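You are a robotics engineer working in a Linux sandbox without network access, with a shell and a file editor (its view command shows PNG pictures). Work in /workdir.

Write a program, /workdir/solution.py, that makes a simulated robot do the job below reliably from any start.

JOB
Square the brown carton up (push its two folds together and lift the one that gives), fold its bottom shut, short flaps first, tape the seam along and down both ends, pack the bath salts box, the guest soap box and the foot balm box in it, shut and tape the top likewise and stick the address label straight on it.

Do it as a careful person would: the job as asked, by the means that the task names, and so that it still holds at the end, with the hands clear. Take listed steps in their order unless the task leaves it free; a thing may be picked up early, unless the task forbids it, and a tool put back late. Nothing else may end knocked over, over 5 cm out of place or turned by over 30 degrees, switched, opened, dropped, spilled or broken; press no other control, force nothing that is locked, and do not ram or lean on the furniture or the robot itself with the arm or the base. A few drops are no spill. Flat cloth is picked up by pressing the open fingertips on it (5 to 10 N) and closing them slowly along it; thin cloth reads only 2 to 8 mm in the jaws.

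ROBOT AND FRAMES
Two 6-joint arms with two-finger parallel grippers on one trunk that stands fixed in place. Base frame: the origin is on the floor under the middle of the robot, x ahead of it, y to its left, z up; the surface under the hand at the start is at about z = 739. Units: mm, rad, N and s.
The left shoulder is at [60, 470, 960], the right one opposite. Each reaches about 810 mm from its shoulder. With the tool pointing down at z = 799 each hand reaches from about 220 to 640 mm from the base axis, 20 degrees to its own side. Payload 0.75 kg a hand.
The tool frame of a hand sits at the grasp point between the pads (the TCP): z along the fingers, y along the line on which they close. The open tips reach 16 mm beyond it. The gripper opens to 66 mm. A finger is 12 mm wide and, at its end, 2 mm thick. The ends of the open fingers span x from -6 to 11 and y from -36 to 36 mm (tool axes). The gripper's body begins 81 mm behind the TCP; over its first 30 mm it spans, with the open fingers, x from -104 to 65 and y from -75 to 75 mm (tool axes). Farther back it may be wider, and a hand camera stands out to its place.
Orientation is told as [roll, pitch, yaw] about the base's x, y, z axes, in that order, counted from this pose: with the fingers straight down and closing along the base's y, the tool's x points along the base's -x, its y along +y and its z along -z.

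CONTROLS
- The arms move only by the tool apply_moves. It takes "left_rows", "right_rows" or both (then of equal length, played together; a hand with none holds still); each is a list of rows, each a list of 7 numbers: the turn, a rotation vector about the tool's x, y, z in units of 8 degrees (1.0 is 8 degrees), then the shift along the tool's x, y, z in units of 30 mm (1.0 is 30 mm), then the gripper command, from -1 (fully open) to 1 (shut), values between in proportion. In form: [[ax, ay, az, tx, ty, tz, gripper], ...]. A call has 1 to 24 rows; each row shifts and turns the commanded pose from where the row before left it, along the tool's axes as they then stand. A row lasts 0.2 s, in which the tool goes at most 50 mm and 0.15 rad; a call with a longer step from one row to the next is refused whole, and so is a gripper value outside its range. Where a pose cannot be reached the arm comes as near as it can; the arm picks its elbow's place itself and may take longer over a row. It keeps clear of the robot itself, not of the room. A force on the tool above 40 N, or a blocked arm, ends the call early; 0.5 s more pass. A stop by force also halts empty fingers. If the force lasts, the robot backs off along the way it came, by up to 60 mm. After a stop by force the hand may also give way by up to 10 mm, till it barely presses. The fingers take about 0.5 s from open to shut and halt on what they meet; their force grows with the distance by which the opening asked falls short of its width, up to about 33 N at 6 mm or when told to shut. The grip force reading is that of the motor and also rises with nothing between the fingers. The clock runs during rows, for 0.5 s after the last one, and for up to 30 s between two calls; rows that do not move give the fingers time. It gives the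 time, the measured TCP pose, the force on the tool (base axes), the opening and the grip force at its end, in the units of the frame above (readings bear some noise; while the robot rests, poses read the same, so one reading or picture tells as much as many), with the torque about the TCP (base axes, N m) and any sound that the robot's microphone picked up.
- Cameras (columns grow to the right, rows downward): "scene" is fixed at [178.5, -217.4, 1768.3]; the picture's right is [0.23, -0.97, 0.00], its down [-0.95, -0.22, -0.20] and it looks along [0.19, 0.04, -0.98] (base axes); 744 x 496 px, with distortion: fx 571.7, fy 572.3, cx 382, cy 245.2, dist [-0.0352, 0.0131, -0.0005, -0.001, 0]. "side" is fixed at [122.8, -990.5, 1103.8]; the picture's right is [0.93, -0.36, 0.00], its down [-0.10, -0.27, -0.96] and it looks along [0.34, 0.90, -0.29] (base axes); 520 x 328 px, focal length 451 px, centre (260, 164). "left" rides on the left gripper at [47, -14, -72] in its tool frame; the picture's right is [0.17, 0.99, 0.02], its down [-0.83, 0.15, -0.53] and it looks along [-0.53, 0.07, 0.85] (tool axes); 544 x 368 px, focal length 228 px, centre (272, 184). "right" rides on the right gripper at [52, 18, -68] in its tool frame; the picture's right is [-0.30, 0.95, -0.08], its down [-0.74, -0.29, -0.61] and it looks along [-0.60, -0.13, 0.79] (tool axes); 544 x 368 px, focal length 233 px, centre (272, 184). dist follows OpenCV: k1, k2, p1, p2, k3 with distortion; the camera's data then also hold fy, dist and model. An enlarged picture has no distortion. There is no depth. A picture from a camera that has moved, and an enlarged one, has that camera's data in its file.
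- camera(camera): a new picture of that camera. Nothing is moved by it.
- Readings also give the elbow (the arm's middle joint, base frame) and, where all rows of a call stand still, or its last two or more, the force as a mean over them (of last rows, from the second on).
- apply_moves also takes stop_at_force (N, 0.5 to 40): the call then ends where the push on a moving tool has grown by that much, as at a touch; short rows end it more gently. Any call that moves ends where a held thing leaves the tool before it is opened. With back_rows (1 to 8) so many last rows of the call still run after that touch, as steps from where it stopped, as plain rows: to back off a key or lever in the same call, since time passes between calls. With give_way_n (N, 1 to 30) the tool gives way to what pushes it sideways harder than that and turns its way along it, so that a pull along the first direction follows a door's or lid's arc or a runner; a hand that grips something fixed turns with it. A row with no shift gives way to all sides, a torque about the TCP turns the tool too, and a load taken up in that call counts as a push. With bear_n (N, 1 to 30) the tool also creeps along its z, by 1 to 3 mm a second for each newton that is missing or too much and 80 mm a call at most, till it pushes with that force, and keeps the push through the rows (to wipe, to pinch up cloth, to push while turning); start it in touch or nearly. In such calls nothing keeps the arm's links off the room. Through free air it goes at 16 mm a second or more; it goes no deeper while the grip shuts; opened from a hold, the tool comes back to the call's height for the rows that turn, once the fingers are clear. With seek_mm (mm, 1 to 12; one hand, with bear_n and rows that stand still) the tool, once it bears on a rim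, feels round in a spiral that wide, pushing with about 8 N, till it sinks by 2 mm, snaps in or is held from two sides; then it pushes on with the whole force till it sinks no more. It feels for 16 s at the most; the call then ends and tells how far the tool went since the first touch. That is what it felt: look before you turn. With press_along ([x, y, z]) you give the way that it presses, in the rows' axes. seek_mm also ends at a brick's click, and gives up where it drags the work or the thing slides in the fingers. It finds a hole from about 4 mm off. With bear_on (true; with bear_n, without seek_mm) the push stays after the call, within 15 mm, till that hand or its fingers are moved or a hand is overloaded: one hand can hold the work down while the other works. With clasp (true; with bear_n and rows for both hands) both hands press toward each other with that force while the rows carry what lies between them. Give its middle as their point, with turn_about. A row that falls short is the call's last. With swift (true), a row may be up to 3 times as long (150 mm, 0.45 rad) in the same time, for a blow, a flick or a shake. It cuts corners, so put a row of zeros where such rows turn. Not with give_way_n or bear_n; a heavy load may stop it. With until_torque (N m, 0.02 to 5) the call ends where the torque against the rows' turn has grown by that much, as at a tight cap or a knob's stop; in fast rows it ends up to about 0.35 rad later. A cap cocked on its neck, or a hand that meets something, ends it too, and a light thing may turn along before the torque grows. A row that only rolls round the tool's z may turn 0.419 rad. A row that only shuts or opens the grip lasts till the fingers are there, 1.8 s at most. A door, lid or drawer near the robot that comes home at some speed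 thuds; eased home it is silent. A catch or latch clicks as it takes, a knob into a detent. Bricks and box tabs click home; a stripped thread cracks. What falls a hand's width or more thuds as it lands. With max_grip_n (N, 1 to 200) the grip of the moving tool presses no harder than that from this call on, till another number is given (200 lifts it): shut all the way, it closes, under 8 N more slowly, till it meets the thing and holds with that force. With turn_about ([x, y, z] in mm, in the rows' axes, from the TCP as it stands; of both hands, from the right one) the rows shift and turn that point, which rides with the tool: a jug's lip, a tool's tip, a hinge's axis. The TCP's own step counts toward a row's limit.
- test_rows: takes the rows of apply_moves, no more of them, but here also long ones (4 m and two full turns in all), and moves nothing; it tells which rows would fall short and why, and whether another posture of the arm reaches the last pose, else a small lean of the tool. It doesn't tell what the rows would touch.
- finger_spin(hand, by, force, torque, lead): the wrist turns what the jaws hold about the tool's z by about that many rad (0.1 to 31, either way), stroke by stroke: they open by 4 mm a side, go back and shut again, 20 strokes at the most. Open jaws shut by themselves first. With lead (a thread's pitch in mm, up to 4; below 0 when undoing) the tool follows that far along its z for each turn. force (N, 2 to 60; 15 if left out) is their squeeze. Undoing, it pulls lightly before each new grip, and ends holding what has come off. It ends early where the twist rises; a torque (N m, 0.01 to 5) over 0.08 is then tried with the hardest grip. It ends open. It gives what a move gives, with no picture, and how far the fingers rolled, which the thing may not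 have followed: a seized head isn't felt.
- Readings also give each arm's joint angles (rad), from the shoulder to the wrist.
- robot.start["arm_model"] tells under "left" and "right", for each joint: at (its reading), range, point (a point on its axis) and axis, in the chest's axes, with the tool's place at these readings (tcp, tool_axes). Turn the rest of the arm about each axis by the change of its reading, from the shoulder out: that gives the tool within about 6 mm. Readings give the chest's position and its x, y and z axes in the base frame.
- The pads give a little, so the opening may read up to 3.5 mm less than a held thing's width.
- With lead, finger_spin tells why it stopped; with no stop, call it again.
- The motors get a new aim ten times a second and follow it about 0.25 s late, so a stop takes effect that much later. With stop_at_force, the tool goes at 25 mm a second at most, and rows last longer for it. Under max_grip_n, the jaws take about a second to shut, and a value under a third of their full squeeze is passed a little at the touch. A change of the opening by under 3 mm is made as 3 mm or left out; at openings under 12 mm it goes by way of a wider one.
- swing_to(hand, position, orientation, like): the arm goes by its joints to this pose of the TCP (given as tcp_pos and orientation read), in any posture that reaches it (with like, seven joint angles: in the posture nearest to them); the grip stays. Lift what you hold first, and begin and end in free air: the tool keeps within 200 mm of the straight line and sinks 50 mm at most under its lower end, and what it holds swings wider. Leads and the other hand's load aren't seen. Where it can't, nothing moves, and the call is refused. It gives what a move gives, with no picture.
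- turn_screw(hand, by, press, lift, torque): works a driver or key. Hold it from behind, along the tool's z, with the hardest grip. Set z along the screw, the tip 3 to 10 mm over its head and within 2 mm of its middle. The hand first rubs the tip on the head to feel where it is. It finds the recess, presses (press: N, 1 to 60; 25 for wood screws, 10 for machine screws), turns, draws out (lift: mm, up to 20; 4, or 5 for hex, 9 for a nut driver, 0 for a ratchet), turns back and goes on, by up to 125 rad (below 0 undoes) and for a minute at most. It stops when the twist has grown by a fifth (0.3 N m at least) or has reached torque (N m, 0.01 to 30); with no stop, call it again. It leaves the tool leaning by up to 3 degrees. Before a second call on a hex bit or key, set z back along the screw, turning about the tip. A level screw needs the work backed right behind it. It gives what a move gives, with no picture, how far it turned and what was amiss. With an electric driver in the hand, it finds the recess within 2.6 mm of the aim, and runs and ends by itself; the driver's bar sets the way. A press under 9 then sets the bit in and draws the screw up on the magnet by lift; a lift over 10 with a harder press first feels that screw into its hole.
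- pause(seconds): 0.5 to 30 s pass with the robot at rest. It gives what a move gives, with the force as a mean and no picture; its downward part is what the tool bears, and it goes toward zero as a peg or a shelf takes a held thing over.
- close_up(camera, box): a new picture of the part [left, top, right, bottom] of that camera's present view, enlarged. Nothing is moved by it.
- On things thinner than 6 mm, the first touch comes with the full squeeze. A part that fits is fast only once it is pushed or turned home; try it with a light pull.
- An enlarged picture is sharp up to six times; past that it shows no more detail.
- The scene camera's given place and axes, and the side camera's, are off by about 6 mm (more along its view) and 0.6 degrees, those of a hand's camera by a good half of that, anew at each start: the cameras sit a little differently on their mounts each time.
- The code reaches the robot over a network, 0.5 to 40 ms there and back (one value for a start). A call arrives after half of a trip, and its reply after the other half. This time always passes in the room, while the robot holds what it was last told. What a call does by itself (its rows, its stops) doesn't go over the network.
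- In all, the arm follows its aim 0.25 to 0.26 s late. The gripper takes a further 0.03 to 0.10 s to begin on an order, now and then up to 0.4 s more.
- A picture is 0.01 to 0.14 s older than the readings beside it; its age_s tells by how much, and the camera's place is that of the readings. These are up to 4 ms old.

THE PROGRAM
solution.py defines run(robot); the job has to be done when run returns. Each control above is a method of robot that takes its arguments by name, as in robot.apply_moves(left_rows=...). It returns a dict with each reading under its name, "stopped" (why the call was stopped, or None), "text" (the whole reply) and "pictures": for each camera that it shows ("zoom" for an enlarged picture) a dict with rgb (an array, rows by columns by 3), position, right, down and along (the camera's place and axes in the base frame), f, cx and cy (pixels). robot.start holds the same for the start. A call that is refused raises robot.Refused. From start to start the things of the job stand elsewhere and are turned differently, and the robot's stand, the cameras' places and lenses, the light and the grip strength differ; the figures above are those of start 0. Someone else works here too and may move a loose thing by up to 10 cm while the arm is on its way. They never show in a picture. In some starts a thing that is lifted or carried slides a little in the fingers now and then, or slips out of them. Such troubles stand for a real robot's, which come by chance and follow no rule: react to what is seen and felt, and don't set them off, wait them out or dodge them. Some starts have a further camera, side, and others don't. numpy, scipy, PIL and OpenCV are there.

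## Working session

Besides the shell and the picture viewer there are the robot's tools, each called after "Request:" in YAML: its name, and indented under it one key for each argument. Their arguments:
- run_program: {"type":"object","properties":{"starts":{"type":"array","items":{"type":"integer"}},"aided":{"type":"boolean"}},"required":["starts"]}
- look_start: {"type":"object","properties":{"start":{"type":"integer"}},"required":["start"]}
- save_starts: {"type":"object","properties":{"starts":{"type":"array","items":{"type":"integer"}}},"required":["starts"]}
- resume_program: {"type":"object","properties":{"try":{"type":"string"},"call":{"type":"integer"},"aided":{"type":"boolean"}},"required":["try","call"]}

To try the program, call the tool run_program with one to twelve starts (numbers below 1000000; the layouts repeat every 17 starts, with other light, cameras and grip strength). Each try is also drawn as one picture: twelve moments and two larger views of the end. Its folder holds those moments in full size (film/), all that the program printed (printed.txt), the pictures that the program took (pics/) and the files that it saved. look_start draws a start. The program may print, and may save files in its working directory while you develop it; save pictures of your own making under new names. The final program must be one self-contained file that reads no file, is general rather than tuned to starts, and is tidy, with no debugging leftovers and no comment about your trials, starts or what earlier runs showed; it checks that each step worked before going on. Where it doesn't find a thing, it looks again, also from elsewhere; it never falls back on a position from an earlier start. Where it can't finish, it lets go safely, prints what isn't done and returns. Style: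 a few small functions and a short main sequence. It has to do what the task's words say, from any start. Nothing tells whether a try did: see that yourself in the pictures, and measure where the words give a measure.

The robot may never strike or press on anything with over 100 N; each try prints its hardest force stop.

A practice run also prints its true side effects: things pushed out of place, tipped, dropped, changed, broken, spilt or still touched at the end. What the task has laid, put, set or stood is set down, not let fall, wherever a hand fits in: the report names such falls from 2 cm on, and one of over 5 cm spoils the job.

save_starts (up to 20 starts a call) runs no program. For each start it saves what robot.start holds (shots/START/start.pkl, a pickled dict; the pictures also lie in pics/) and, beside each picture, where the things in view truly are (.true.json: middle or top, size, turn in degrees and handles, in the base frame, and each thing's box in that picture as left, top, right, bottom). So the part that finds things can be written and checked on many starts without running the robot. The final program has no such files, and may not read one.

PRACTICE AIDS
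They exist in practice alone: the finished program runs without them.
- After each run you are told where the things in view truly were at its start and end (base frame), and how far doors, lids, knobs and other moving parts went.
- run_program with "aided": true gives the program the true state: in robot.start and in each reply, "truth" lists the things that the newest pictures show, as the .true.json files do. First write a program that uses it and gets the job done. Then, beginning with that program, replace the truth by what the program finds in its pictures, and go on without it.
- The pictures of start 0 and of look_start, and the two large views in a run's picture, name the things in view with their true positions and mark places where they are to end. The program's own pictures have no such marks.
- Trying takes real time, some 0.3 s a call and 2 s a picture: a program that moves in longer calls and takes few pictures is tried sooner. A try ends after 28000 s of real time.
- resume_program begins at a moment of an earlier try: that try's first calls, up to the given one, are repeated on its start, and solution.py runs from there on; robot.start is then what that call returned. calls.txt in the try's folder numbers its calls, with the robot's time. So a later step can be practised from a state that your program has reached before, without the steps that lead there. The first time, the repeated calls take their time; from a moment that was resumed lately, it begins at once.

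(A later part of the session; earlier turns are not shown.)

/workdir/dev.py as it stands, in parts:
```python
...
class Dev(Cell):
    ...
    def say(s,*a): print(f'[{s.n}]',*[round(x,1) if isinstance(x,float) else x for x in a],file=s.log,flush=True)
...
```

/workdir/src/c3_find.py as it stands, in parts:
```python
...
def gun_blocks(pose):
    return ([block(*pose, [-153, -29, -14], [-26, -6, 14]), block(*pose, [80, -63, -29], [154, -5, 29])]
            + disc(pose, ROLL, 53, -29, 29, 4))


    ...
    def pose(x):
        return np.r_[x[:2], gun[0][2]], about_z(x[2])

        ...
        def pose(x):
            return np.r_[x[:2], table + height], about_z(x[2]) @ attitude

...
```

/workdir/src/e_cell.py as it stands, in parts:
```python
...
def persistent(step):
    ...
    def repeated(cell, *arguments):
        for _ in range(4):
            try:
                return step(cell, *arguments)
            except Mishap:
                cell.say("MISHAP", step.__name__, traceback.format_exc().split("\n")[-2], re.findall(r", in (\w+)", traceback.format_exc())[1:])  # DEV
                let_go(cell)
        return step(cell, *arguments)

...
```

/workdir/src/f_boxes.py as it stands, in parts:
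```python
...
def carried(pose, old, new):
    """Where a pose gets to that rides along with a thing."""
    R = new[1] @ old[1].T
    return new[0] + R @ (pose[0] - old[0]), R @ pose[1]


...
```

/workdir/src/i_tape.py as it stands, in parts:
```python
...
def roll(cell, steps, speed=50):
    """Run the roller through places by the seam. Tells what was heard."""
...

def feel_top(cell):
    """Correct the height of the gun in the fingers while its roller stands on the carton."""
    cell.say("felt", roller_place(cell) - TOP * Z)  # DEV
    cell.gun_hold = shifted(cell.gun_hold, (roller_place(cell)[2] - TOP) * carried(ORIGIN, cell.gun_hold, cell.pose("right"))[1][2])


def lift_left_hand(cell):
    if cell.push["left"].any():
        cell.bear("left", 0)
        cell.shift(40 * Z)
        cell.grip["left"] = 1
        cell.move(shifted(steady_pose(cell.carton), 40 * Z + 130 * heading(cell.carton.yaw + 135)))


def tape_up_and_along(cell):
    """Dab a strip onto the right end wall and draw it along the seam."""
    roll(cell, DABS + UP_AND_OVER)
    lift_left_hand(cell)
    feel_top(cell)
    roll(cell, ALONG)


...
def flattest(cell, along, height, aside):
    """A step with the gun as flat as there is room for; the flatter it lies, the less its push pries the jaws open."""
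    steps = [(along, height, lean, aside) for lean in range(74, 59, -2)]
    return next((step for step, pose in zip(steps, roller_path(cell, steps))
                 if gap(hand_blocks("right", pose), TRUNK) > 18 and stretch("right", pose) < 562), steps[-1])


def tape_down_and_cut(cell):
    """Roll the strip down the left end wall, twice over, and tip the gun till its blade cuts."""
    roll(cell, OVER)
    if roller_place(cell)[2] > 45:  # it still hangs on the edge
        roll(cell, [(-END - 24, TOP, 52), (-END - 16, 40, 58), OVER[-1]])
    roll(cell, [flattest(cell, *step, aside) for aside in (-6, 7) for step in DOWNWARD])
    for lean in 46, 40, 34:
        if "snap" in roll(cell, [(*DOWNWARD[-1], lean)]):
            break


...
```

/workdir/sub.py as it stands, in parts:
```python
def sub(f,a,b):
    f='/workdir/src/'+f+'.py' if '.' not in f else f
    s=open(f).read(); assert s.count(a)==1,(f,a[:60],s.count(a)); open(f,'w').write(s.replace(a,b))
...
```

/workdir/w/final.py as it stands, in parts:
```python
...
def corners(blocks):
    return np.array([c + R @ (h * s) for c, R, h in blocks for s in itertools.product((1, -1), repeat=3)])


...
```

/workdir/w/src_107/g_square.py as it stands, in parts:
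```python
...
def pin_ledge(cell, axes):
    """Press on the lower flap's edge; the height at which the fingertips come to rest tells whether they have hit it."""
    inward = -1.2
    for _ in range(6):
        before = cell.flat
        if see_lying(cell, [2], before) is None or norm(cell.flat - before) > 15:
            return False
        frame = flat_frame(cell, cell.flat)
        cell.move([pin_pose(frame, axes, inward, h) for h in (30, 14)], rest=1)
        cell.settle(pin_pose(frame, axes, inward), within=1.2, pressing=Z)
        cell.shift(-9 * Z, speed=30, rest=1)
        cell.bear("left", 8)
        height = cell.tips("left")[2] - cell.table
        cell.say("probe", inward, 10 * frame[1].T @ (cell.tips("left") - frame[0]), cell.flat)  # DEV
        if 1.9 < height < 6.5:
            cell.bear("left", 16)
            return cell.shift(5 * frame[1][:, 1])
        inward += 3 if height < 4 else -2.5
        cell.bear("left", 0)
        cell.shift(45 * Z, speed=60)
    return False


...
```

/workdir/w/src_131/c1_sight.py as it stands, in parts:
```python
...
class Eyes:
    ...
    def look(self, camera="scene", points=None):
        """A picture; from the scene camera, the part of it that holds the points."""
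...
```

View /workdir/w/a.png

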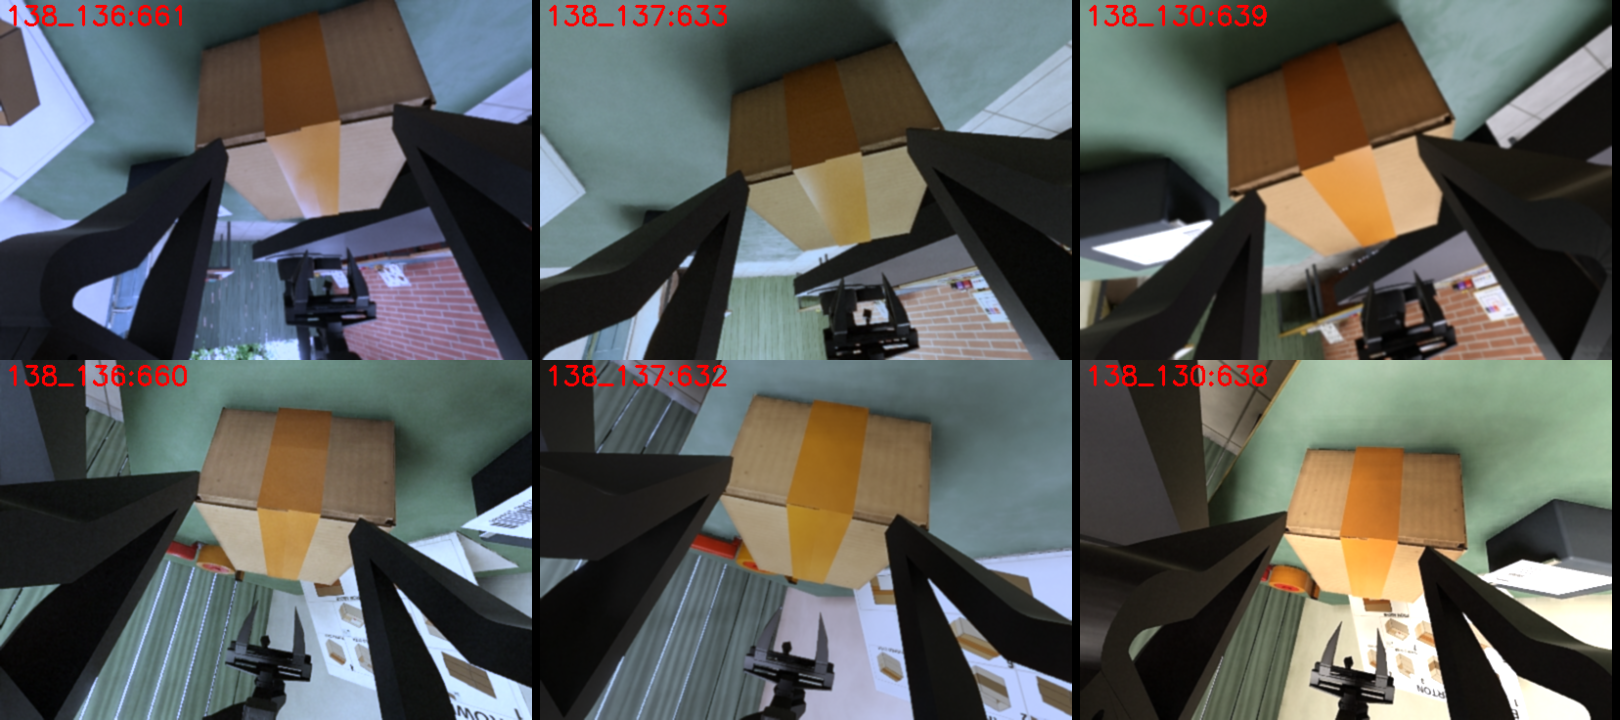

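```bash
cd /workdir && python3 - <<'E'
from sub import *
sub('i_tape','''    roll(cell, DABS + UP_AND_OVER)
    lift_left_hand(cell)
''','''    roll(cell, DABS + UP_AND_OVER[:4])
    peek(cell, "a")  # DEV
    roll(cell, UP_AND_OVER[4:])
    lift_left_hand(cell)
    peek(cell, "b")  # DEV
''')
sub('i_tape','''    roll(cell, [flattest(''','''    peek(cell, "c")  # DEV
    roll(cell, [flattest(''')
sub('i_tape','''def feel_top(cell):''','''def peek(cell, tag):  # DEV
    extent = corners(gun_blocks(carried(ORIGIN, cell.gun_hold, cell.pose("right"))))  # DEV
    cell.eyes.look("scene", np.r_[extent + [40, 40, 0], extent - [40, 40, 0]])  # DEV
    cell.say("peek", tag)  # DEV
def feel_top(cell):''')
sub('e_cell','''        for _ in range(4):
            try:
                return step''','''        for _ in range(6):
            try:
                return step''')
E
export OMP_NUM_THREADS=1; timeout 550 python3 dry.py 0 2 5 7 10 16 2>&1 | cut -c1-200; grep -n "^def fit" -A42 src/c1_sight.py
```

```text
0: t=936 calls=548 left trunk 14 lift_box:42<pick_box:65; left feeder -3 steady_carton:260<tape_seam:308; right trunk -5 roll:215<tape_down_and_cut:276; left feeder -3 lift_left_hand:237<withdraw_gun:
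2: t=928 calls=555 right trunk -7 roll:215<tape_down_and_cut:276 
5: t=864 calls=524 right trunk -10 roll:215<tape_down_and_cut:276 
7: t=911 calls=530 left trunk 9 lift_box:40<pick_box:65; left trunk 9 lift_box:42<pick_box:65; left trunk 16 turn_long_flap:161<fold_long_flap:174; right trunk -6 roll:215<tape_down_and_cut:276 
10: t=873 calls=523 left trunk 15 turn_long_flap:161<fold_long_flap:174; right trunk -7 roll:215<tape_down_and_cut:276; left feeder 3 lift_left_hand:237<withdraw_gun:285 
16: t=862 calls=506 right trunk -4 roll:215<tape_down_and_cut:276 
130:def fit(scenery, guess, doubt, reaches, inner=False, step=6, also=lambda x: []):
131-    """Adjust a model's numbers till its outline lies on the edges seen.
132-
133-    scenery(numbers) lists (view, camera pose, blocks, mask of the thing's colour). Gives the numbers
134-    and, for each view, the share of the outline that was found."""
135-    x = guess = np.array(guess, float)
136-    for reach in reaches:
137-        matches = [edges(*sight, reach, inner, step) for sight in scenery(x)]
138-
139-        def errors(y):
140-            return [np.zeros(0) if m is None else misses(*sight[:3], m) for sight, m in zip(scenery(y), matches)]
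141-
142-        def costs(y):
143-            return np.r_[softened(np.concatenate(errors(y)), reach / 2), (y - guess) / doubt, also(y)]
144-
145-        x = optimize.least_squares(costs, x, x_scale=doubt, ftol=1e-5, max_nfev=30).x
146-    return x, np.array([(np.abs(e) < 2).sum() / max(len(e), 20) for e in errors(x)])
147-
148-
149-class Eyes:
150-    """Takes pictures and knows how far the cameras sit off their given places."""
151-
152-    def __init__(self, arms):
153-        self.arms, self.whole = arms, None
154-        self.gain, self.mount = {}, {camera: np.zeros(6) for camera in HANDS + ("scene",)}
155-
156-    def look(self, camera="scene", points=None):
157-        """A picture; from the scene camera, the part of it that holds the points."""
158-        arms = self.arms
159-        if points is None:
160-            picture = arms.call("camera", camera=camera)["pictures"][camera]
161-        else:
162-            at, size = self.whole.pixels(points), np.array(self.whole.hue.shape[::-1])
163-            low = np.clip(at.min(0), 0, size - 60)
164-            box = np.r_[low, np.clip(at.max(0), low + 60, size)]
165-            picture = arms.call("close_up", camera=camera, box=[int(v) for v in box])["pictures"]["zoom"]
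166-        view = View(picture, self.gain.get(camera))
167-        view.camera, view.given, self.gain[camera] = camera, view.pose, view.gain
168-        if camera in HANDS:
169-            view.joints, view.tool = arms.joints(camera) - arms.offsets[camera], arms.reading(camera)
170-        view.hiding = [b for h in HANDS for b in hand_blocks(h, arms.pose(h), arms.width(h))[:8 if h == camera else None]]
171-        view.pose = corrected(view, self.mount[camera], arms.offsets.get(camera))
172-        if camera == "scene" and points is None:
```

Request:
run_program:
  starts: [129,135,131,134,138,139,110,105]
  aided: true

```text
start 129: the program ran to its end; ended at 1321 s after 682 calls; force stops 0; side effects: none; picture: runs/139_start129/film.png
truly, at the start (base frame, mm): brown carton middle [427.0, -240.0, 732.0], turned -96.0 degrees; bath salts box middle [400.0, -50.0, 750.0], turned -159.0 degrees; brown carton inside top [382.0, -235.0, 809.0], turned -96.0 degrees; guest soap box middle [377.0, 179.0, 745.0], turned -82.0 degrees; foot balm box middle [347.0, 63.0, 748.0], turned 11.0 degrees; address label middle [553.0, -10.0, 806.0], turned -91.0 degrees; brown carton back top flap middle [498.0, -399.0, 741.0], turned to 0.0 degrees (shut 90.0, open 0.0); brown carton back wall middle [410.0, -389.0, 741.0], turned to 178.0 degrees (shut 90.0, open 0.0); brown carton front top flap middle [515.0, -250.0, 732.0], turned to 0.0 degrees (shut 90.0, open 0.0); brown carton left top flap middle [515.0, -215.0, 739.0], turned to 0.0 degrees (shut 90.0, open 0.0); brown carton left wall middle [430.0, -205.0, 739.0], turned to 2.0 degrees (shut 90.0, open 0.0); brown carton back bottom flap middle [322.0, -379.0, 741.0], turned to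 0.0 degrees (shut 90.0, open 0.0); brown carton right bottom flap middle [322.0, -415.0, 735.0], turned to -0.0 degrees (shut 90.0, open 0.0); brown carton front bottom flap middle [338.0, -230.0, 732.0], turned to 0.0 degrees (shut 90.0, open 0.0); brown carton left bottom flap middle [346.0, -196.0, 739.0], turned to 0.0 degrees (shut 90.0, open 0.0); carton leaflet middle [788.0, -347.0, 863.0], turned -91.0 degrees
truly, at the end (base frame, mm): brown carton middle [478.0, -103.0, 783.0], turned -53.0 degrees; bath salts box middle [426.0, -152.0, 788.0], turned -141.0 degrees; brown carton inside top [417.0, -149.0, 738.0], turned -53.0 degrees; guest soap box middle [424.0, -118.0, 751.0], turned -142.0 degrees; foot balm box middle [455.0, -159.0, 754.0], turned 39.0 degrees; address label middle [435.0, -137.0, 835.0], turned -143.0 degrees; red tape gun middle [420.0, -643.0, 759.0], turned -37.0 degrees
truly, parts that move: brown carton back top flap turns from 90 (shut) to 0 (open) degrees: 0 at the start, -0.6 to 90.3 on the way, 90.2 at the end; brown carton back wall turns from 90 (shut) to 0 (open) degrees: 178 at the start, 45 to 178 on the way, 92.3 at the end; brown carton front top flap turns from 90 (shut) to 0 (open) degrees: 0 at the start, -0.7 to 90.3 on the way, 90.3 at the end; brown carton left top flap turns from 90 (shut) to 0 (open) degrees: 0 at the start, -0.6 to 149.7 on the way, 90 at the end; brown carton left wall turns from 90 (shut) to 0 (open) degrees: 2 at the start, 2 to 135 on the way, 87.7 at the end; brown carton back bottom flap turns from 90 (shut) to 0 (open) degrees: 0 at the start, -3.9 to 90.3 on the way, 90 at the end; brown carton right bottom flap turns from 90 (shut) to 0 (open) degrees: -0 at the start, -0 to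 150.4 on the way, 89.7 at the end; brown carton front bottom flap turns from 90 (shut) to 0 (open) degrees: 0 at the start, -0.1 to 90.3 on the way, 90 at the end

start 135: the program ran to its end; ended at 1253 s after 659 calls; force stops 0; side effects: none; picture: runs/139_start135/film.png
truly, at the start (base frame, mm): brown carton middle [389.0, -88.0, 742.0], turned -74.0 degrees; bath salts box middle [418.0, 127.0, 759.0], turned 110.0 degrees; brown carton inside top [346.0, -100.0, 818.0], turned -74.0 degrees; guest soap box middle [495.0, 306.0, 754.0], turned 29.0 degrees; foot balm box middle [359.0, 322.0, 757.0], turned 111.0 degrees; address label middle [586.0, 53.0, 815.0], turned -78.0 degrees; brown carton left wall middle [380.0, -54.0, 748.0], turned to 2.0 degrees (shut 90.0, open 0.0); brown carton left bottom flap middle [298.0, -77.0, 748.0], turned to 0.0 degrees (shut 90.0, open 0.0); brown carton front bottom flap middle [304.0, -112.0, 742.0], turned to 0.0 degrees (shut 90.0, open 0.0); brown carton left top flap middle [462.0, -31.0, 748.0], turned to 0.0 degrees (shut 90.0, open 0.0); brown carton front top flap middle [475.0, -64.0, 742.0], turned to 0.0 degrees (shut 90.0, open 0.0); brown carton back wall middle [429.0, -232.0, 751.0], turned to 178.0 degrees (shut 90.0, open 0.0); brown carton back bottom flap middle [344.0, -256.0, 751.0], turned to 0.0 degrees (shut 90.0, open 0.0); brown carton back top flap middle [515.0, -208.0, 751.0], turned to 0.0 degrees (shut 90.0, open 0.0); brown carton right wall middle [439.0, -266.0, 744.0], turned to 2.0 degrees (shut 90.0, open 0.0); brown carton right bottom flap middle [357.0, -289.0, 744.0], turned to -0.0 degrees (shut 90.0, open 0.0)
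truly, at the end (base frame, mm): brown carton middle [469.0, -93.0, 792.0], turned -49.0 degrees; bath salts box middle [417.0, -143.0, 796.0], turned 43.0 degrees; brown carton inside top [412.0, -144.0, 748.0], turned -49.0 degrees; guest soap box middle [417.0, -109.0, 760.0], turned 42.0 degrees; foot balm box middle [448.0, -148.0, 763.0], turned 43.0 degrees; address label middle [430.0, -129.0, 845.0], turned -139.0 degrees; red tape gun middle [480.0, -532.0, 769.0], turned -38.0 degrees
truly, parts that move: brown carton left wall turns from 90 (shut) to 0 (open) degrees: 2 at the start, 2 to 135 on the way, 88.7 at the end; brown carton left bottom flap turns from 90 (shut) to 0 (open) degrees: 0 at the start, 0 to 148.4 on the way, 89.7 at the end; brown carton front bottom flap turns from 90 (shut) to 0 (open) degrees: 0 at the start, -0.2 to 90.3 on the way, 90 at the end; brown carton left top flap turns from 90 (shut) to 0 (open) degrees: 0 at the start, 0 to 149.2 on the way, 90 at the end; brown carton front top flap turns from 90 (shut) to 0 (open) degrees: 0 at the start, -0.7 to 90.3 on the way, 90.3 at the end; brown carton back wall turns from 90 (shut) to 0 (open) degrees: 178 at the start, 45 to 178 on the way, 91.3 at the end; brown carton back bottom flap turns from 90 (shut) to 0 (open) degrees: 0 at the start, -5.1 to 90.3 on the way, 90 at the end; brown carton back top flap turns from 90 (shut) to 0 (open) degrees: 0 at the start, -0.4 to 90.3 on the way, 90.2 at the end

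start 131: the program ran to its end; ended at 1561 s after 770 calls; force stops 0; side effects: none; picture: runs/139_start131/film.png
truly, at the start (base frame, mm): brown carton middle [442.0, -58.0, 732.0], turned -80.0 degrees; bath salts box middle [410.0, 303.0, 750.0], turned -78.0 degrees; brown carton inside top [398.0, -66.0, 809.0], turned -80.0 degrees; guest soap box middle [420.0, 168.0, 745.0], turned 175.0 degrees; foot balm box middle [647.0, 329.0, 748.0], turned 118.0 degrees; address label middle [581.0, 201.0, 806.0], turned -95.0 degrees; brown carton left bottom flap middle [352.0, -39.0, 739.0], turned to 0.0 degrees (shut 90.0, open 0.0); brown carton front bottom flap middle [355.0, -74.0, 732.0], turned to 0.0 degrees (shut 90.0, open 0.0); brown carton left wall middle [436.0, -24.0, 739.0], turned to 2.0 degrees (shut 90.0, open 0.0); brown carton back bottom flap middle [381.0, -222.0, 741.0], turned to 0.0 degrees (shut 90.0, open 0.0); brown carton left top flap middle [520.0, -9.0, 739.0], turned to 0.0 degrees (shut 90.0, open 0.0); brown carton back wall middle [469.0, -206.0, 741.0], turned to 178.0 degrees (shut 90.0, open 0.0); brown carton front top flap middle [530.0, -43.0, 732.0], turned to 0.0 degrees (shut 90.0, open 0.0); brown carton right bottom flap middle [391.0, -256.0, 735.0], turned to -0.0 degrees (shut 90.0, open 0.0); brown carton right wall middle [475.0, -241.0, 735.0], turned to 2.0 degrees (shut 90.0, open 0.0); brown carton back top flap middle [556.0, -190.0, 741.0], turned to 0.0 degrees (shut 90.0, open 0.0)
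truly, at the end (base frame, mm): brown carton middle [475.0, -93.0, 783.0], turned -51.0 degrees; bath salts box middle [423.0, -138.0, 787.0], turned -139.0 degrees; brown carton inside top [416.0, -141.0, 738.0], turned -51.0 degrees; guest soap box middle [422.0, -106.0, 751.0], turned 41.0 degrees; address label middle [438.0, -133.0, 835.0], turned -141.0 degrees
truly, parts that move: brown carton left bottom flap turns from 90 (shut) to 0 (open) degrees: 0 at the start, -0.2 to 149 on the way, 89.7 at the end; brown carton front bottom flap turns from 90 (shut) to 0 (open) degrees: 0 at the start, -0.1 to 90.3 on the way, 90 at the end; brown carton left wall turns from 90 (shut) to 0 (open) degrees: 2 at the start, 2 to 135 on the way, 88 at the end; brown carton back bottom flap turns from 90 (shut) to 0 (open) degrees: 0 at the start, -3.4 to 90.3 on the way, 90 at the end; brown carton left top flap turns from 90 (shut) to 0 (open) degrees: 0 at the start, -0.7 to 148.6 on the way, 90 at the end; brown carton back wall turns from 90 (shut) to 0 (open) degrees: 178 at the start, 45 to 178 on the way, 92 at the end; brown carton front top flap turns from 90 (shut) to 0 (open) degrees: 0 at the start, -0.5 to 90.3 on the way, 90.3 at the end; brown carton right bottom flap turns from 90 (shut) to 0 (open) degrees: -0 at the start, -0 to 148.2 on the way, 89.7 at the end

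start 134: the program ran to its end; ended at 1031 s after 566 calls; force stops 1, the hardest at 56 N; side effects: none; picture: runs/139_start134/film.png
truly, at the start (base frame, mm): brown carton middle [371.0, -198.0, 732.0], turned -101.0 degrees; bath salts box middle [398.0, 194.0, 751.0], turned 121.0 degrees; brown carton inside top [327.0, -190.0, 809.0], turned -101.0 degrees; guest soap box middle [505.0, 144.0, 746.0], turned -143.0 degrees; foot balm box middle [484.0, -17.0, 749.0], turned -38.0 degrees; address label middle [618.0, 88.0, 806.0], turned -108.0 degrees; brown carton left wall middle [377.0, -164.0, 739.0], turned to 2.0 degrees (shut 90.0, open 0.0); brown carton left bottom flap middle [294.0, -148.0, 739.0], turned to 0.0 degrees (shut 90.0, open 0.0); brown carton left top flap middle [461.0, -180.0, 739.0], turned to 0.0 degrees (shut 90.0, open 0.0); brown carton front bottom flap middle [283.0, -181.0, 732.0], turned to 0.0 degrees (shut 90.0, open 0.0); brown carton front top flap middle [458.0, -215.0, 732.0], turned to 0.0 degrees (shut 90.0, open 0.0); brown carton back wall middle [342.0, -345.0, 741.0], turned to 178.0 degrees (shut 90.0, open 0.0); brown carton back bottom flap middle [255.0, -329.0, 741.0], turned to 0.0 degrees (shut 90.0, open 0.0); brown carton back top flap middle [429.0, -362.0, 741.0], turned to 0.0 degrees (shut 90.0, open 0.0); carton leaflet middle [750.0, -274.0, 863.0], turned -111.0 degrees
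truly, at the end (base frame, mm): bath salts box middle [398.0, 194.0, 751.0], turned 121.0 degrees; brown carton inside top [234.0, -246.0, 809.0], turned -60.0 degrees; guest soap box middle [314.0, 64.0, 746.0], turned -129.0 degrees; foot balm box middle [383.0, 319.0, 749.0], turned -135.0 degrees; address label middle [618.0, 88.0, 806.0], turned -108.0 degrees; brown carton right wall middle [329.0, -324.0, 809.0], turned to 88.0 degrees (shut 90.0, open 0.0); brown carton right top flap middle [403.0, -282.0, 809.0], turned to -0.0 degrees (shut 90.0, open 0.0); brown carton left top flap middle [292.0, -88.0, 809.0], turned to 1.0 degrees (shut 90.0, open 0.0); brown carton left wall middle [218.0, -129.0, 809.0], turned to 88.0 degrees (shut 90.0, open 0.0); brown carton left bottom flap middle [196.0, -185.0, 808.0], turned to 89.9 degrees (shut 90.0, open 0.0); brown carton back top flap middle [350.0, -186.0, 873.0], turned to 19.7 degrees (shut 90.0, open 0.0); brown carton back wall middle [275.0, -229.0, 886.0], turned to 92.0 degrees (shut 90.0, open 0.0); brown carton back bottom flap middle [231.0, -254.0, 848.0], turned to 90.2 degrees (shut 90.0, open 0.0); brown carton front top flap middle [350.0, -180.0, 733.0], turned to 0.9 degrees (shut 90.0, open 0.0); red tape gun middle [381.0, -638.0, 759.0], turned 31.0 degrees; carton leaflet middle [750.0, -274.0, 863.0], turned -111.0 degrees
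truly, parts that move: brown carton left wall turns from 90 (shut) to 0 (open) degrees: 2 at the start, 2 to 135 on the way, 88 at the end; brown carton left bottom flap turns from 90 (shut) to 0 (open) degrees: 0 at the start, -0.4 to 148.7 on the way, 89.9 at the end; brown carton left top flap turns from 90 (shut) to 0 (open) degrees: 0 at the start, 0 to 4 on the way, 1 at the end; brown carton front bottom flap turns from 90 (shut) to 0 (open) degrees: 0 at the start, -0.1 to 90.3 on the way, 90.2 at the end; brown carton front top flap turns from 90 (shut) to 0 (open) degrees: 0 at the start, -1.1 to 5.2 on the way, 0.9 at the end; brown carton back wall turns from 90 (shut) to 0 (open) degrees: 178 at the start, 45 to 178 on the way, 92 at the end; brown carton back bottom flap turns from 90 (shut) to 0 (open) degrees: 0 at the start, -3.2 to 90.3 on the way, 90.2 at the end; brown carton back top flap turns from 90 (shut) to 0 (open) degrees: 0 at the start, 0 to 34.7 on the way, 19.7 at the end

start 138: the program ran to its end; ended at 1424 s after 728 calls; force stops 0; side effects: none; picture: runs/139_start138/film.png
truly, at the start (base frame, mm): brown carton middle [388.0, -163.0, 735.0], turned -116.0 degrees; bath salts box middle [393.0, 194.0, 754.0], turned -69.0 degrees; brown carton inside top [348.0, -144.0, 812.0], turned -116.0 degrees; guest soap box middle [313.0, 55.0, 749.0], turned -91.0 degrees; foot balm box middle [472.0, 31.0, 752.0], turned -77.0 degrees; address label middle [580.0, 77.0, 808.0], turned -99.0 degrees; brown carton left bottom flap middle [327.0, -94.0, 741.0], turned to 0.0 degrees (shut 90.0, open 0.0); brown carton front bottom flap middle [308.0, -124.0, 735.0], turned to 0.0 degrees (shut 90.0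, open 0.0); brown carton left wall middle [403.0, -131.0, 741.0], turned to 2.0 degrees (shut 90.0, open 0.0); brown carton back bottom flap middle [243.0, -260.0, 744.0], turned to 0.0 degrees (shut 90.0, open 0.0); brown carton back wall middle [324.0, -298.0, 744.0], turned to 178.0 degrees (shut 90.0, open 0.0); brown carton right bottom flap middle [232.0, -293.0, 737.0], turned to -0.0 degrees (shut 90.0, open 0.0); brown carton left top flap middle [480.0, -168.0, 741.0], turned to 0.0 degrees (shut 90.0, open 0.0); brown carton front top flap middle [468.0, -201.0, 735.0], turned to 0.0 degrees (shut 90.0, open 0.0); brown carton back top flap middle [404.0, -336.0, 744.0], turned to 0.0 degrees (shut 90.0, open 0.0); label feeder middle [605.0, 73.0, 771.0], turned -99.0 degrees
truly, at the end (base frame, mm): brown carton middle [465.0, -96.0, 785.0], turned -53.0 degrees; bath salts box middle [417.0, -140.0, 795.0], turned -141.0 degrees; brown carton inside top [404.0, -142.0, 741.0], turned -53.0 degrees; guest soap box middle [412.0, -105.0, 755.0], turned -141.0 degrees; foot balm box middle [441.0, -153.0, 758.0], turned 39.0 degrees; address label middle [424.0, -128.0, 838.0], turned -143.0 degrees; red tape gun middle [361.0, -534.0, 762.0], turned 29.0 degrees
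truly, parts that move: brown carton left bottom flap turns from 90 (shut) to 0 (open) degrees: 0 at the start, 0 to 147.7 on the way, 89.7 at the end; brown carton front bottom flap turns from 90 (shut) to 0 (open) degrees: 0 at the start, -0.1 to 90.3 on the way, 90 at the end; brown carton left wall turns from 90 (shut) to 0 (open) degrees: 2 at the start, 2 to 135 on the way, 88 at the end; brown carton back bottom flap turns from 90 (shut) to 0 (open) degrees: 0 at the start, -3.9 to 90.3 on the way, 90 at the end; brown carton back wall turns from 90 (shut) to 0 (open) degrees: 178 at the start, 45 to 178 on the way, 92 at the end; brown carton right bottom flap turns from 90 (shut) to 0 (open) degrees: -0 at the start, -0 to 149.6 on the way, 89.7 at the end; brown carton left top flap turns from 90 (shut) to 0 (open) degrees: 0 at the start, -0.7 to 150.5 on the way, 90.2 at the end; brown carton front top flap turns from 90 (shut) to 0 (open) degrees: 0 at the start, -1 to 90.4 on the way, 90.3 at the end

start 139: the program ran to its end; ended at 1449 s after 746 calls; force stops 0; side effects: none; picture: runs/139_start139/film.png
truly, at the start (base frame, mm): brown carton middle [444.0, -147.0, 742.0], turned -68.0 degrees; bath salts box middle [385.0, 63.0, 761.0], turned -149.0 degrees; brown carton inside top [402.0, -164.0, 819.0], turned -68.0 degrees; guest soap box middle [384.0, 227.0, 756.0], turned -3.0 degrees; foot balm box middle [259.0, 169.0, 759.0], turned -47.0 degrees; address label middle [525.0, 125.0, 815.0], turned -76.0 degrees; brown carton left bottom flap middle [352.0, -146.0, 749.0], turned to 0.0 degrees (shut 90.0, open 0.0); brown carton front bottom flap middle [361.0, -180.0, 742.0], turned to 0.0 degrees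 (shut 90.0, open 0.0); brown carton left wall middle [431.0, -115.0, 749.0], turned to 2.0 degrees (shut 90.0, open 0.0); label feeder middle [550.0, 131.0, 778.0], turned -76.0 degrees; brown carton back bottom flap middle [417.0, -319.0, 751.0], turned to 0.0 degrees (shut 90.0, open 0.0); brown carton left top flap middle [509.0, -83.0, 749.0], turned to 0.0 degrees (shut 90.0, open 0.0); brown carton front top flap middle [526.0, -114.0, 742.0], turned to 0.0 degrees (shut 90.0, open 0.0); brown carton back wall middle [499.0, -286.0, 751.0], turned to 178.0 degrees (shut 90.0, open 0.0); brown carton right bottom flap middle [433.0, -351.0, 745.0], turned to -0.0 degrees (shut 90.0, open 0.0); brown carton right wall middle [512.0, -319.0, 745.0], turned to 2.0 degrees (shut 90.0, open 0.0)
truly, at the end (base frame, mm): brown carton middle [474.0, -100.0, 793.0], turned -49.0 degrees; bath salts box middle [425.0, -149.0, 803.0], turned 43.0 degrees; brown carton inside top [415.0, -150.0, 748.0], turned -49.0 degrees; guest soap box middle [420.0, -114.0, 762.0], turned -137.0 degrees; foot balm box middle [456.0, -157.0, 766.0], turned -136.0 degrees; address label middle [435.0, -139.0, 847.0], turned -140.0 degrees; red tape gun middle [578.0, -536.0, 769.0], turned -21.0 degrees
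truly, parts that move: brown carton left bottom flap turns from 90 (shut) to 0 (open) degrees: 0 at the start, -1.2 to 150.9 on the way, 89.7 at the end; brown carton front bottom flap turns from 90 (shut) to 0 (open) degrees: 0 at the start, -0.1 to 90.4 on the way, 90 at the end; brown carton left wall turns from 90 (shut) to 0 (open) degrees: 2 at the start, 2 to 135 on the way, 87.7 at the end; brown carton back bottom flap turns from 90 (shut) to 0 (open) degrees: 0 at the start, -4 to 90.4 on the way, 90 at the end; brown carton left top flap turns from 90 (shut) to 0 (open) degrees: 0 at the start, -0.5 to 152.5 on the way, 91.7 at the end; brown carton front top flap turns from 90 (shut) to 0 (open) degrees: 0 at the start, -0.3 to 90.4 on the way, 90.4 at the end; brown carton back wall turns from 90 (shut) to 0 (open) degrees: 178 at the start, 45 to 178 on the way, 92.3 at the end; brown carton right bottom flap turns from 90 (shut) to 0 (open) degrees: -0 at the start, -0.2 to 153.5 on the way, 89.7 at the end

start 110: the program ran to its end; ended at 1281 s after 656 calls; force stops 0; side effects: none; picture: runs/139_start110/film.png
truly, at the start (base frame, mm): brown carton middle [495.0, -66.0, 741.0], turned -76.0 degrees; bath salts box middle [458.0, 141.0, 758.0], turned -160.0 degrees; brown carton inside top [451.0, -77.0, 818.0], turned -76.0 degrees; guest soap box middle [328.0, 153.0, 754.0], turned -63.0 degrees; foot balm box middle [361.0, 325.0, 756.0], turned 5.0 degrees; address label middle [503.0, 329.0, 814.0], turned -91.0 degrees; brown carton left bottom flap middle [404.0, -53.0, 747.0], turned to 0.0 degrees (shut 90.0, open 0.0); brown carton front bottom flap middle [408.0, -88.0, 741.0], turned to 0.0 degrees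 (shut 90.0, open 0.0); brown carton left wall middle [486.0, -32.0, 747.0], turned to 2.0 degrees (shut 90.0, open 0.0); brown carton back bottom flap middle [445.0, -233.0, 750.0], turned to 0.0 degrees (shut 90.0, open 0.0); label feeder middle [529.0, 328.0, 777.0], turned -91.0 degrees; brown carton right bottom flap middle [457.0, -266.0, 744.0], turned to -0.0 degrees (shut 90.0, open 0.0); brown carton back wall middle [531.0, -212.0, 750.0], turned to 178.0 degrees (shut 90.0, open 0.0); brown carton left top flap middle [569.0, -11.0, 747.0], turned to 0.0 degrees (shut 90.0, open 0.0); brown carton front top flap middle [581.0, -45.0, 741.0], turned to 0.0 degrees (shut 90.0, open 0.0); brown carton right wall middle [540.0, -246.0, 744.0], turned to 2.0 degrees (shut 90.0, open 0.0)
truly, at the end (base frame, mm): brown carton middle [488.0, -94.0, 792.0], turned -48.0 degrees; bath salts box middle [441.0, -143.0, 796.0], turned -136.0 degrees; brown carton inside top [431.0, -146.0, 747.0], turned -48.0 degrees; guest soap box middle [436.0, -110.0, 759.0], turned -136.0 degrees; foot balm box middle [471.0, -148.0, 762.0], turned 44.0 degrees; address label middle [450.0, -133.0, 844.0], turned -138.0 degrees
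truly, parts that move: brown carton left bottom flap turns from 90 (shut) to 0 (open) degrees: 0 at the start, 0 to 151 on the way, 89.7 at the end; brown carton front bottom flap turns from 90 (shut) to 0 (open) degrees: 0 at the start, -0.1 to 90.4 on the way, 90 at the end; brown carton left wall turns from 90 (shut) to 0 (open) degrees: 2 at the start, 2 to 135 on the way, 88.5 at the end; brown carton back bottom flap turns from 90 (shut) to 0 (open) degrees: 0 at the start, -4.4 to 90.4 on the way, 90 at the end; brown carton right bottom flap turns from 90 (shut) to 0 (open) degrees: -0 at the start, -0.5 to 153.1 on the way, 89.7 at the end; brown carton back wall turns from 90 (shut) to 0 (open) degrees: 178 at the start, 45 to 178 on the way, 91.5 at the end; brown carton left top flap turns from 90 (shut) to 0 (open) degrees: 0 at the start, -0.2 to 152.6 on the way, 91.5 at the end; brown carton front top flap turns from 90 (shut) to 0 (open) degrees: 0 at the start, -1.3 to 90.4 on the way, 90.4 at the end

start 105: the program ran to its end; ended at 1324 s after 685 calls; force stops 0; side effects: none; picture: runs/139_start105/film.png
truly, at the start (base frame, mm): brown carton middle [444.0, -147.0, 742.0], turned -68.0 degrees; bath salts box middle [385.0, 63.0, 761.0], turned -149.0 degrees; brown carton inside top [402.0, -164.0, 819.0], turned -68.0 degrees; guest soap box middle [384.0, 227.0, 756.0], turned -3.0 degrees; foot balm box middle [259.0, 169.0, 759.0], turned -47.0 degrees; address label middle [525.0, 125.0, 815.0], turned -76.0 degrees; brown carton left bottom flap middle [352.0, -146.0, 749.0], turned to 0.0 degrees (shut 90.0, open 0.0); brown carton front bottom flap middle [361.0, -180.0, 742.0], turned to 0.0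 degrees (shut 90.0, open 0.0); brown carton left wall middle [431.0, -115.0, 749.0], turned to 2.0 degrees (shut 90.0, open 0.0); label feeder middle [550.0, 131.0, 778.0], turned -76.0 degrees; brown carton left top flap middle [509.0, -83.0, 749.0], turned to 0.0 degrees (shut 90.0, open 0.0); brown carton back bottom flap middle [417.0, -319.0, 751.0], turned to 0.0 degrees (shut 90.0, open 0.0); brown carton front top flap middle [526.0, -114.0, 742.0], turned to 0.0 degrees (shut 90.0, open 0.0); brown carton back wall middle [499.0, -286.0, 751.0], turned to 178.0 degrees (shut 90.0, open 0.0); brown carton right bottom flap middle [433.0, -351.0, 745.0], turned to -0.0 degrees (shut 90.0, open 0.0); brown carton right wall middle [512.0, -319.0, 745.0], turned to 2.0 degrees (shut 90.0, open 0.0)
truly, at the end (base frame, mm): brown carton middle [471.0, -89.0, 793.0], turned -48.0 degrees; bath salts box middle [418.0, -135.0, 802.0], turned -137.0 degrees; brown carton inside top [414.0, -140.0, 748.0], turned -48.0 degrees; guest soap box middle [409.0, -103.0, 763.0], turned -138.0 degrees; foot balm box middle [450.0, -142.0, 765.0], turned -136.0 degrees; address label middle [432.0, -127.0, 845.0], turned -139.0 degrees; red tape gun middle [578.0, -537.0, 769.0], turned -20.0 degrees
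truly, parts that move: brown carton left bottom flap turns from 90 (shut) to 0 (open) degrees: 0 at the start, -1 to 150.3 on the way, 89.7 at the end; brown carton front bottom flap turns from 90 (shut) to 0 (open) degrees: 0 at the start, -0.4 to 90.3 on the way, 90 at the end; brown carton left wall turns from 90 (shut) to 0 (open) degrees: 2 at the start, 2 to 135 on the way, 88.5 at the end; brown carton left top flap turns from 90 (shut) to 0 (open) degrees: 0 at the start, -0.9 to 152.8 on the way, 90.7 at the end; brown carton back bottom flap turns from 90 (shut) to 0 (open) degrees: 0 at the start, -4.5 to 90.3 on the way, 90 at the end; brown carton front top flap turns from 90 (shut) to 0 (open) degrees: 0 at the start, -0.2 to 90.4 on the way, 90.4 at the end; brown carton back wall turns from 90 (shut) to 0 (open) degrees: 178 at the start, 45 to 178 on the way, 91.5 at the end; brown carton right bottom flap turns from 90 (shut) to 0 (open) degrees: -0 at the start, -0 to 151.6 on the way, 89.7 at the end
```

```bash
cd /workdir && cat > w/sum.sh <<'E'
#!/bin/bash
for d in /workdir/runs/$1_start*; do echo "== ${d##*start} $(grep shown $d/log.txt | sed 's/np.float64//g; s/[()]//g; s/.*shown//; s/\(\.[0-9]\)[0-9]*/\1/g' | tr -d '\n')"; grep -E "MISHAP|landed|moved|limit at|^dev\." $d/log.txt | grep -v "does not cover" | cut -c1-150; done
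E
chmod +x w/sum.sh; w/sum.sh 139; sed -n '/done 3/,$p' runs/139_start134/log.txt | grep -v "^ " | cut -c1-170 | head -40
```

```text
== 105  [1.0, 1.0, 1.0] [1.0, 1.0, 1.0]
== 110  [1.0, 1.0, 1.0] [1.0, 1.0, 1.0]
== 129  [1.0, 1.0, 1.0] [1.0, 1.0, 1.0]
== 131  [1.0, 1.0, 1.0] [1.0, 0.0, 1.0] [1.0, 1.0, 1.0]
== 134  [1.0, 1.0, 1.0]
[465] STOP ['stopped in row 16 (right hand): the force on the tool passed its limit at 56 N (the readings are from after the stop); the commanded pose
[485] MISHAP pack_box dev.Mishap: an arm was stopped on its way ['pack_box', 'is_packed', 'keep_in_place', 'carry', 'arrive']
[499] MISHAP pack_box dev.Mishap: an arm was stopped on its way ['pack_box', 'is_packed', 'keep_in_place', 'carry', 'arrive']
[513] MISHAP pack_box dev.Mishap: an arm was stopped on its way ['pack_box', 'is_packed', 'keep_in_place', 'carry', 'arrive']
[526] MISHAP pack_box dev.Mishap: an arm was stopped on its way ['pack_box', 'is_packed', 'keep_in_place', 'carry', 'arrive']
[539] MISHAP pack_box dev.Mishap: an arm was stopped on its way ['pack_box', 'is_packed', 'keep_in_place', 'carry', 'arrive']
[552] MISHAP pack_box dev.Mishap: an arm was stopped on its way ['pack_box', 'is_packed', 'keep_in_place', 'carry', 'arrive']
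dev.Mishap: an arm was stopped on its way
== 135  [1.0, 1.0, 1.0] [1.0, 1.0, 1.0]
[63] moved bath salts [422.1 126.9 761.9] [496.6 193.5 761.9] [493.0, 193.0, 759.0]
== 138  [1.0, 1.0, 1.0] [1.0, 1.0, 1.0]
== 139  [1.0, 1.0, 1.0] [1.0, 0.0, 1.0] [1.0, 1.0, 1.0]
[381] == done 3 turn_over [ 385. -175.  -56.]
[382] seen [ 398.6 -154.8  -51.5   84.6    0.     0.     0.     0. ] [49.] [ 370.5 -183.   809. ]  | [ 369. -181.  732.  -57.    0.]
[382] seen [ 398.1 -155.3  -52.    84.9    0.     0.     0.     0. ] [44.8] [ 370.5 -183.   809. ]  |
[382] seen [ 398.7 -154.8  -51.5   84.5    0.     0.     0.     0. ] [49.1] [ 370.5 -183.   809. ]  |
[382] seen [ 398.7 -154.8  -51.5   84.5    0.     0.     0.     0. ] [49.1] [ 370.5 -183.   809. ]  |
[382] seen [ 382.9 -165.4  -61.8   94.4    0.     0.     0.     0. ] [33.9] [ 370.5 -183.   809. ]  |
[382] seen [ 382.8 -165.4  -61.9   94.4    0.     0.     0.     0. ] [33.9] [ 370.5 -183.   809. ]  |
[382] seen [ 398.7 -154.7  -51.5   84.6    0.     0.     0.     0. ] [49.7] [ 370.5 -183.   809. ]  |
[382] seen [ 398.7 -154.8  -51.5   84.6    0.     0.     0.     0. ] [49.7] [ 370.5 -183.   809. ]  |
[382] seen [ 398.7 -154.8  -51.5   84.6    0.     0.     0.     0. ] [48.7] [ 370.5 -183.   809. ]  |
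[382] seen [ 398.7 -154.8  -51.5   84.6    0.     0.     0.     0. ] [50.4] [ 370.5 -183.   809. ]  |
[382] seen [ 625.1 -388.5  -49.8   88.2    0.     0.     0.     0. ] [14.6] [ 370.5 -183.   809. ]  |
[382] seen [ 599.4 -325.5  -64.6   67.9    0.     0.     0.     0. ] [11.6] [ 370.5 -183.   809. ]  |
[382] seen [ 660.9 -341.7 -110.7   90.4    0.     0.     0.     0. ] [8.2] [ 370.5 -183.   809. ]  |
[382] seen [ 663.2 -291.3 -112.3   52.4    0.     0.     0.     0. ] [11.4] [ 370.5 -183.   809. ]  |
[397] seen [ 390.6 -163.8  -62.5   89.6    0.     0.     0.     0. ] [51.4] [ 352.  -192.5  809. ]  | [ 351. -190.  732.  -62.    0.]
[397] seen [ 381.5 -166.6  -56.8   85.7    0.     0.     0.     0. ] [43.4] [ 352.  -192.5  809. ]  |
[397] seen [ 390.5 -163.8  -62.4   89.5    0.     0.     0.     0. ] [51.4] [ 352.  -192.5  809. ]  |
[397] seen [ 381.4 -166.6  -56.7   85.7    0.     0.     0.     0. ] [44.] [ 352.  -192.5  809. ]  |
[397] seen [ 381.7 -166.5  -56.7   85.6    0.     0.     0.     0. ] [44.2] [ 352.  -192.5  809. ]  |
[397] seen [ 381.5 -166.8  -56.7   85.6    0.     0.     0.     0. ] [43.7] [ 352.  -192.5  809. ]  |
[397] seen [ 381.7 -167.6  -57.1   84.9    0.     0.     0.     0. ] [46.6] [ 352.  -192.5  809. ]  |
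[397] seen [ 382.2 -167.4  -57.    84.6    0.     0.     0.     0. ] [44.7] [ 352.  -192.5  809. ]  |
[397] seen [ 381.8 -167.3  -56.9   85.1    0.     0.     0.     0. ] [45.4] [ 352.  -192.5  809. ]  |
[397] seen [ 381.9 -167.6  -57.2   84.8    0.     0.     0.     0. ] [44.5] [ 352.  -192.5  809. ]  |
[397] seen [ 623.4 -386.4  -49.6   87.1    0.     0.     0.     0. ] [13.7] [ 352.  -192.5  809. ]  |
[397] seen [ 621.6 -348.1  -68.    57.7    0.     0.     0.     0. ] [10.4] [ 352.  -192.5  809. ]  |
[397] seen [ 656.2 -354.7 -110.5   90.9    0.     0.     0.     0. ] [7.1] [ 352.  -192.5  809. ]  |
[397] seen [ 663.5 -304.6 -111.2   59.3    0.     0.     0.     0. ] [7.6] [ 352.  -192.5  809. ]  |
[413] STOP ["left hand out of reach, approached as far as the arm can: row 11 (row 11: the arm can't take that pose from this posture; short by 35.0 mm and 0.105 rad)"]
[416] seen [ 372.8 -173.7  -49.5   84.1    0.     0.     0.     0. ] [49.7] [ 344.5 -203.5  809. ]  | [ 343. -201.  732.  -54.    0.]
[416] seen [ 378.9 -170.2  -54.2   88.6    0.     0.     0.     0. ] [54.1] [ 344.5 -203.5  809. ]  |
[416] seen [ 379.3 -170.   -54.6   88.9    0.     0.     0.     0. ] [55.1] [ 344.5 -203.5  809. ]  |
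[416] seen [ 379.3 -170.   -54.6   88.9    0.     0.     0.     0. ] [55.4] [ 344.5 -203.5  809. ]  |
[416] seen [ 379.4 -169.9  -54.6   89.     0.     0.     0.     0. ] [55.4] [ 344.5 -203.5  809. ]  |
[416] seen [ 378.9 -170.2  -54.1   88.5    0.     0.     0.     0. ] [54.7] [ 344.5 -203.5  809. ]  |
[432] below left guest soap 0 [ 1.2  0.8 -0.3] [-1.8  2.4 -1.9]
[433] down left [-0.1  1.1  0.8]
[439] down left [-0.4  2.   0.8]
[454] below right guest soap 0 [-0.8 -1.  -0.4] [-6.2  0.5 -2. ]
```

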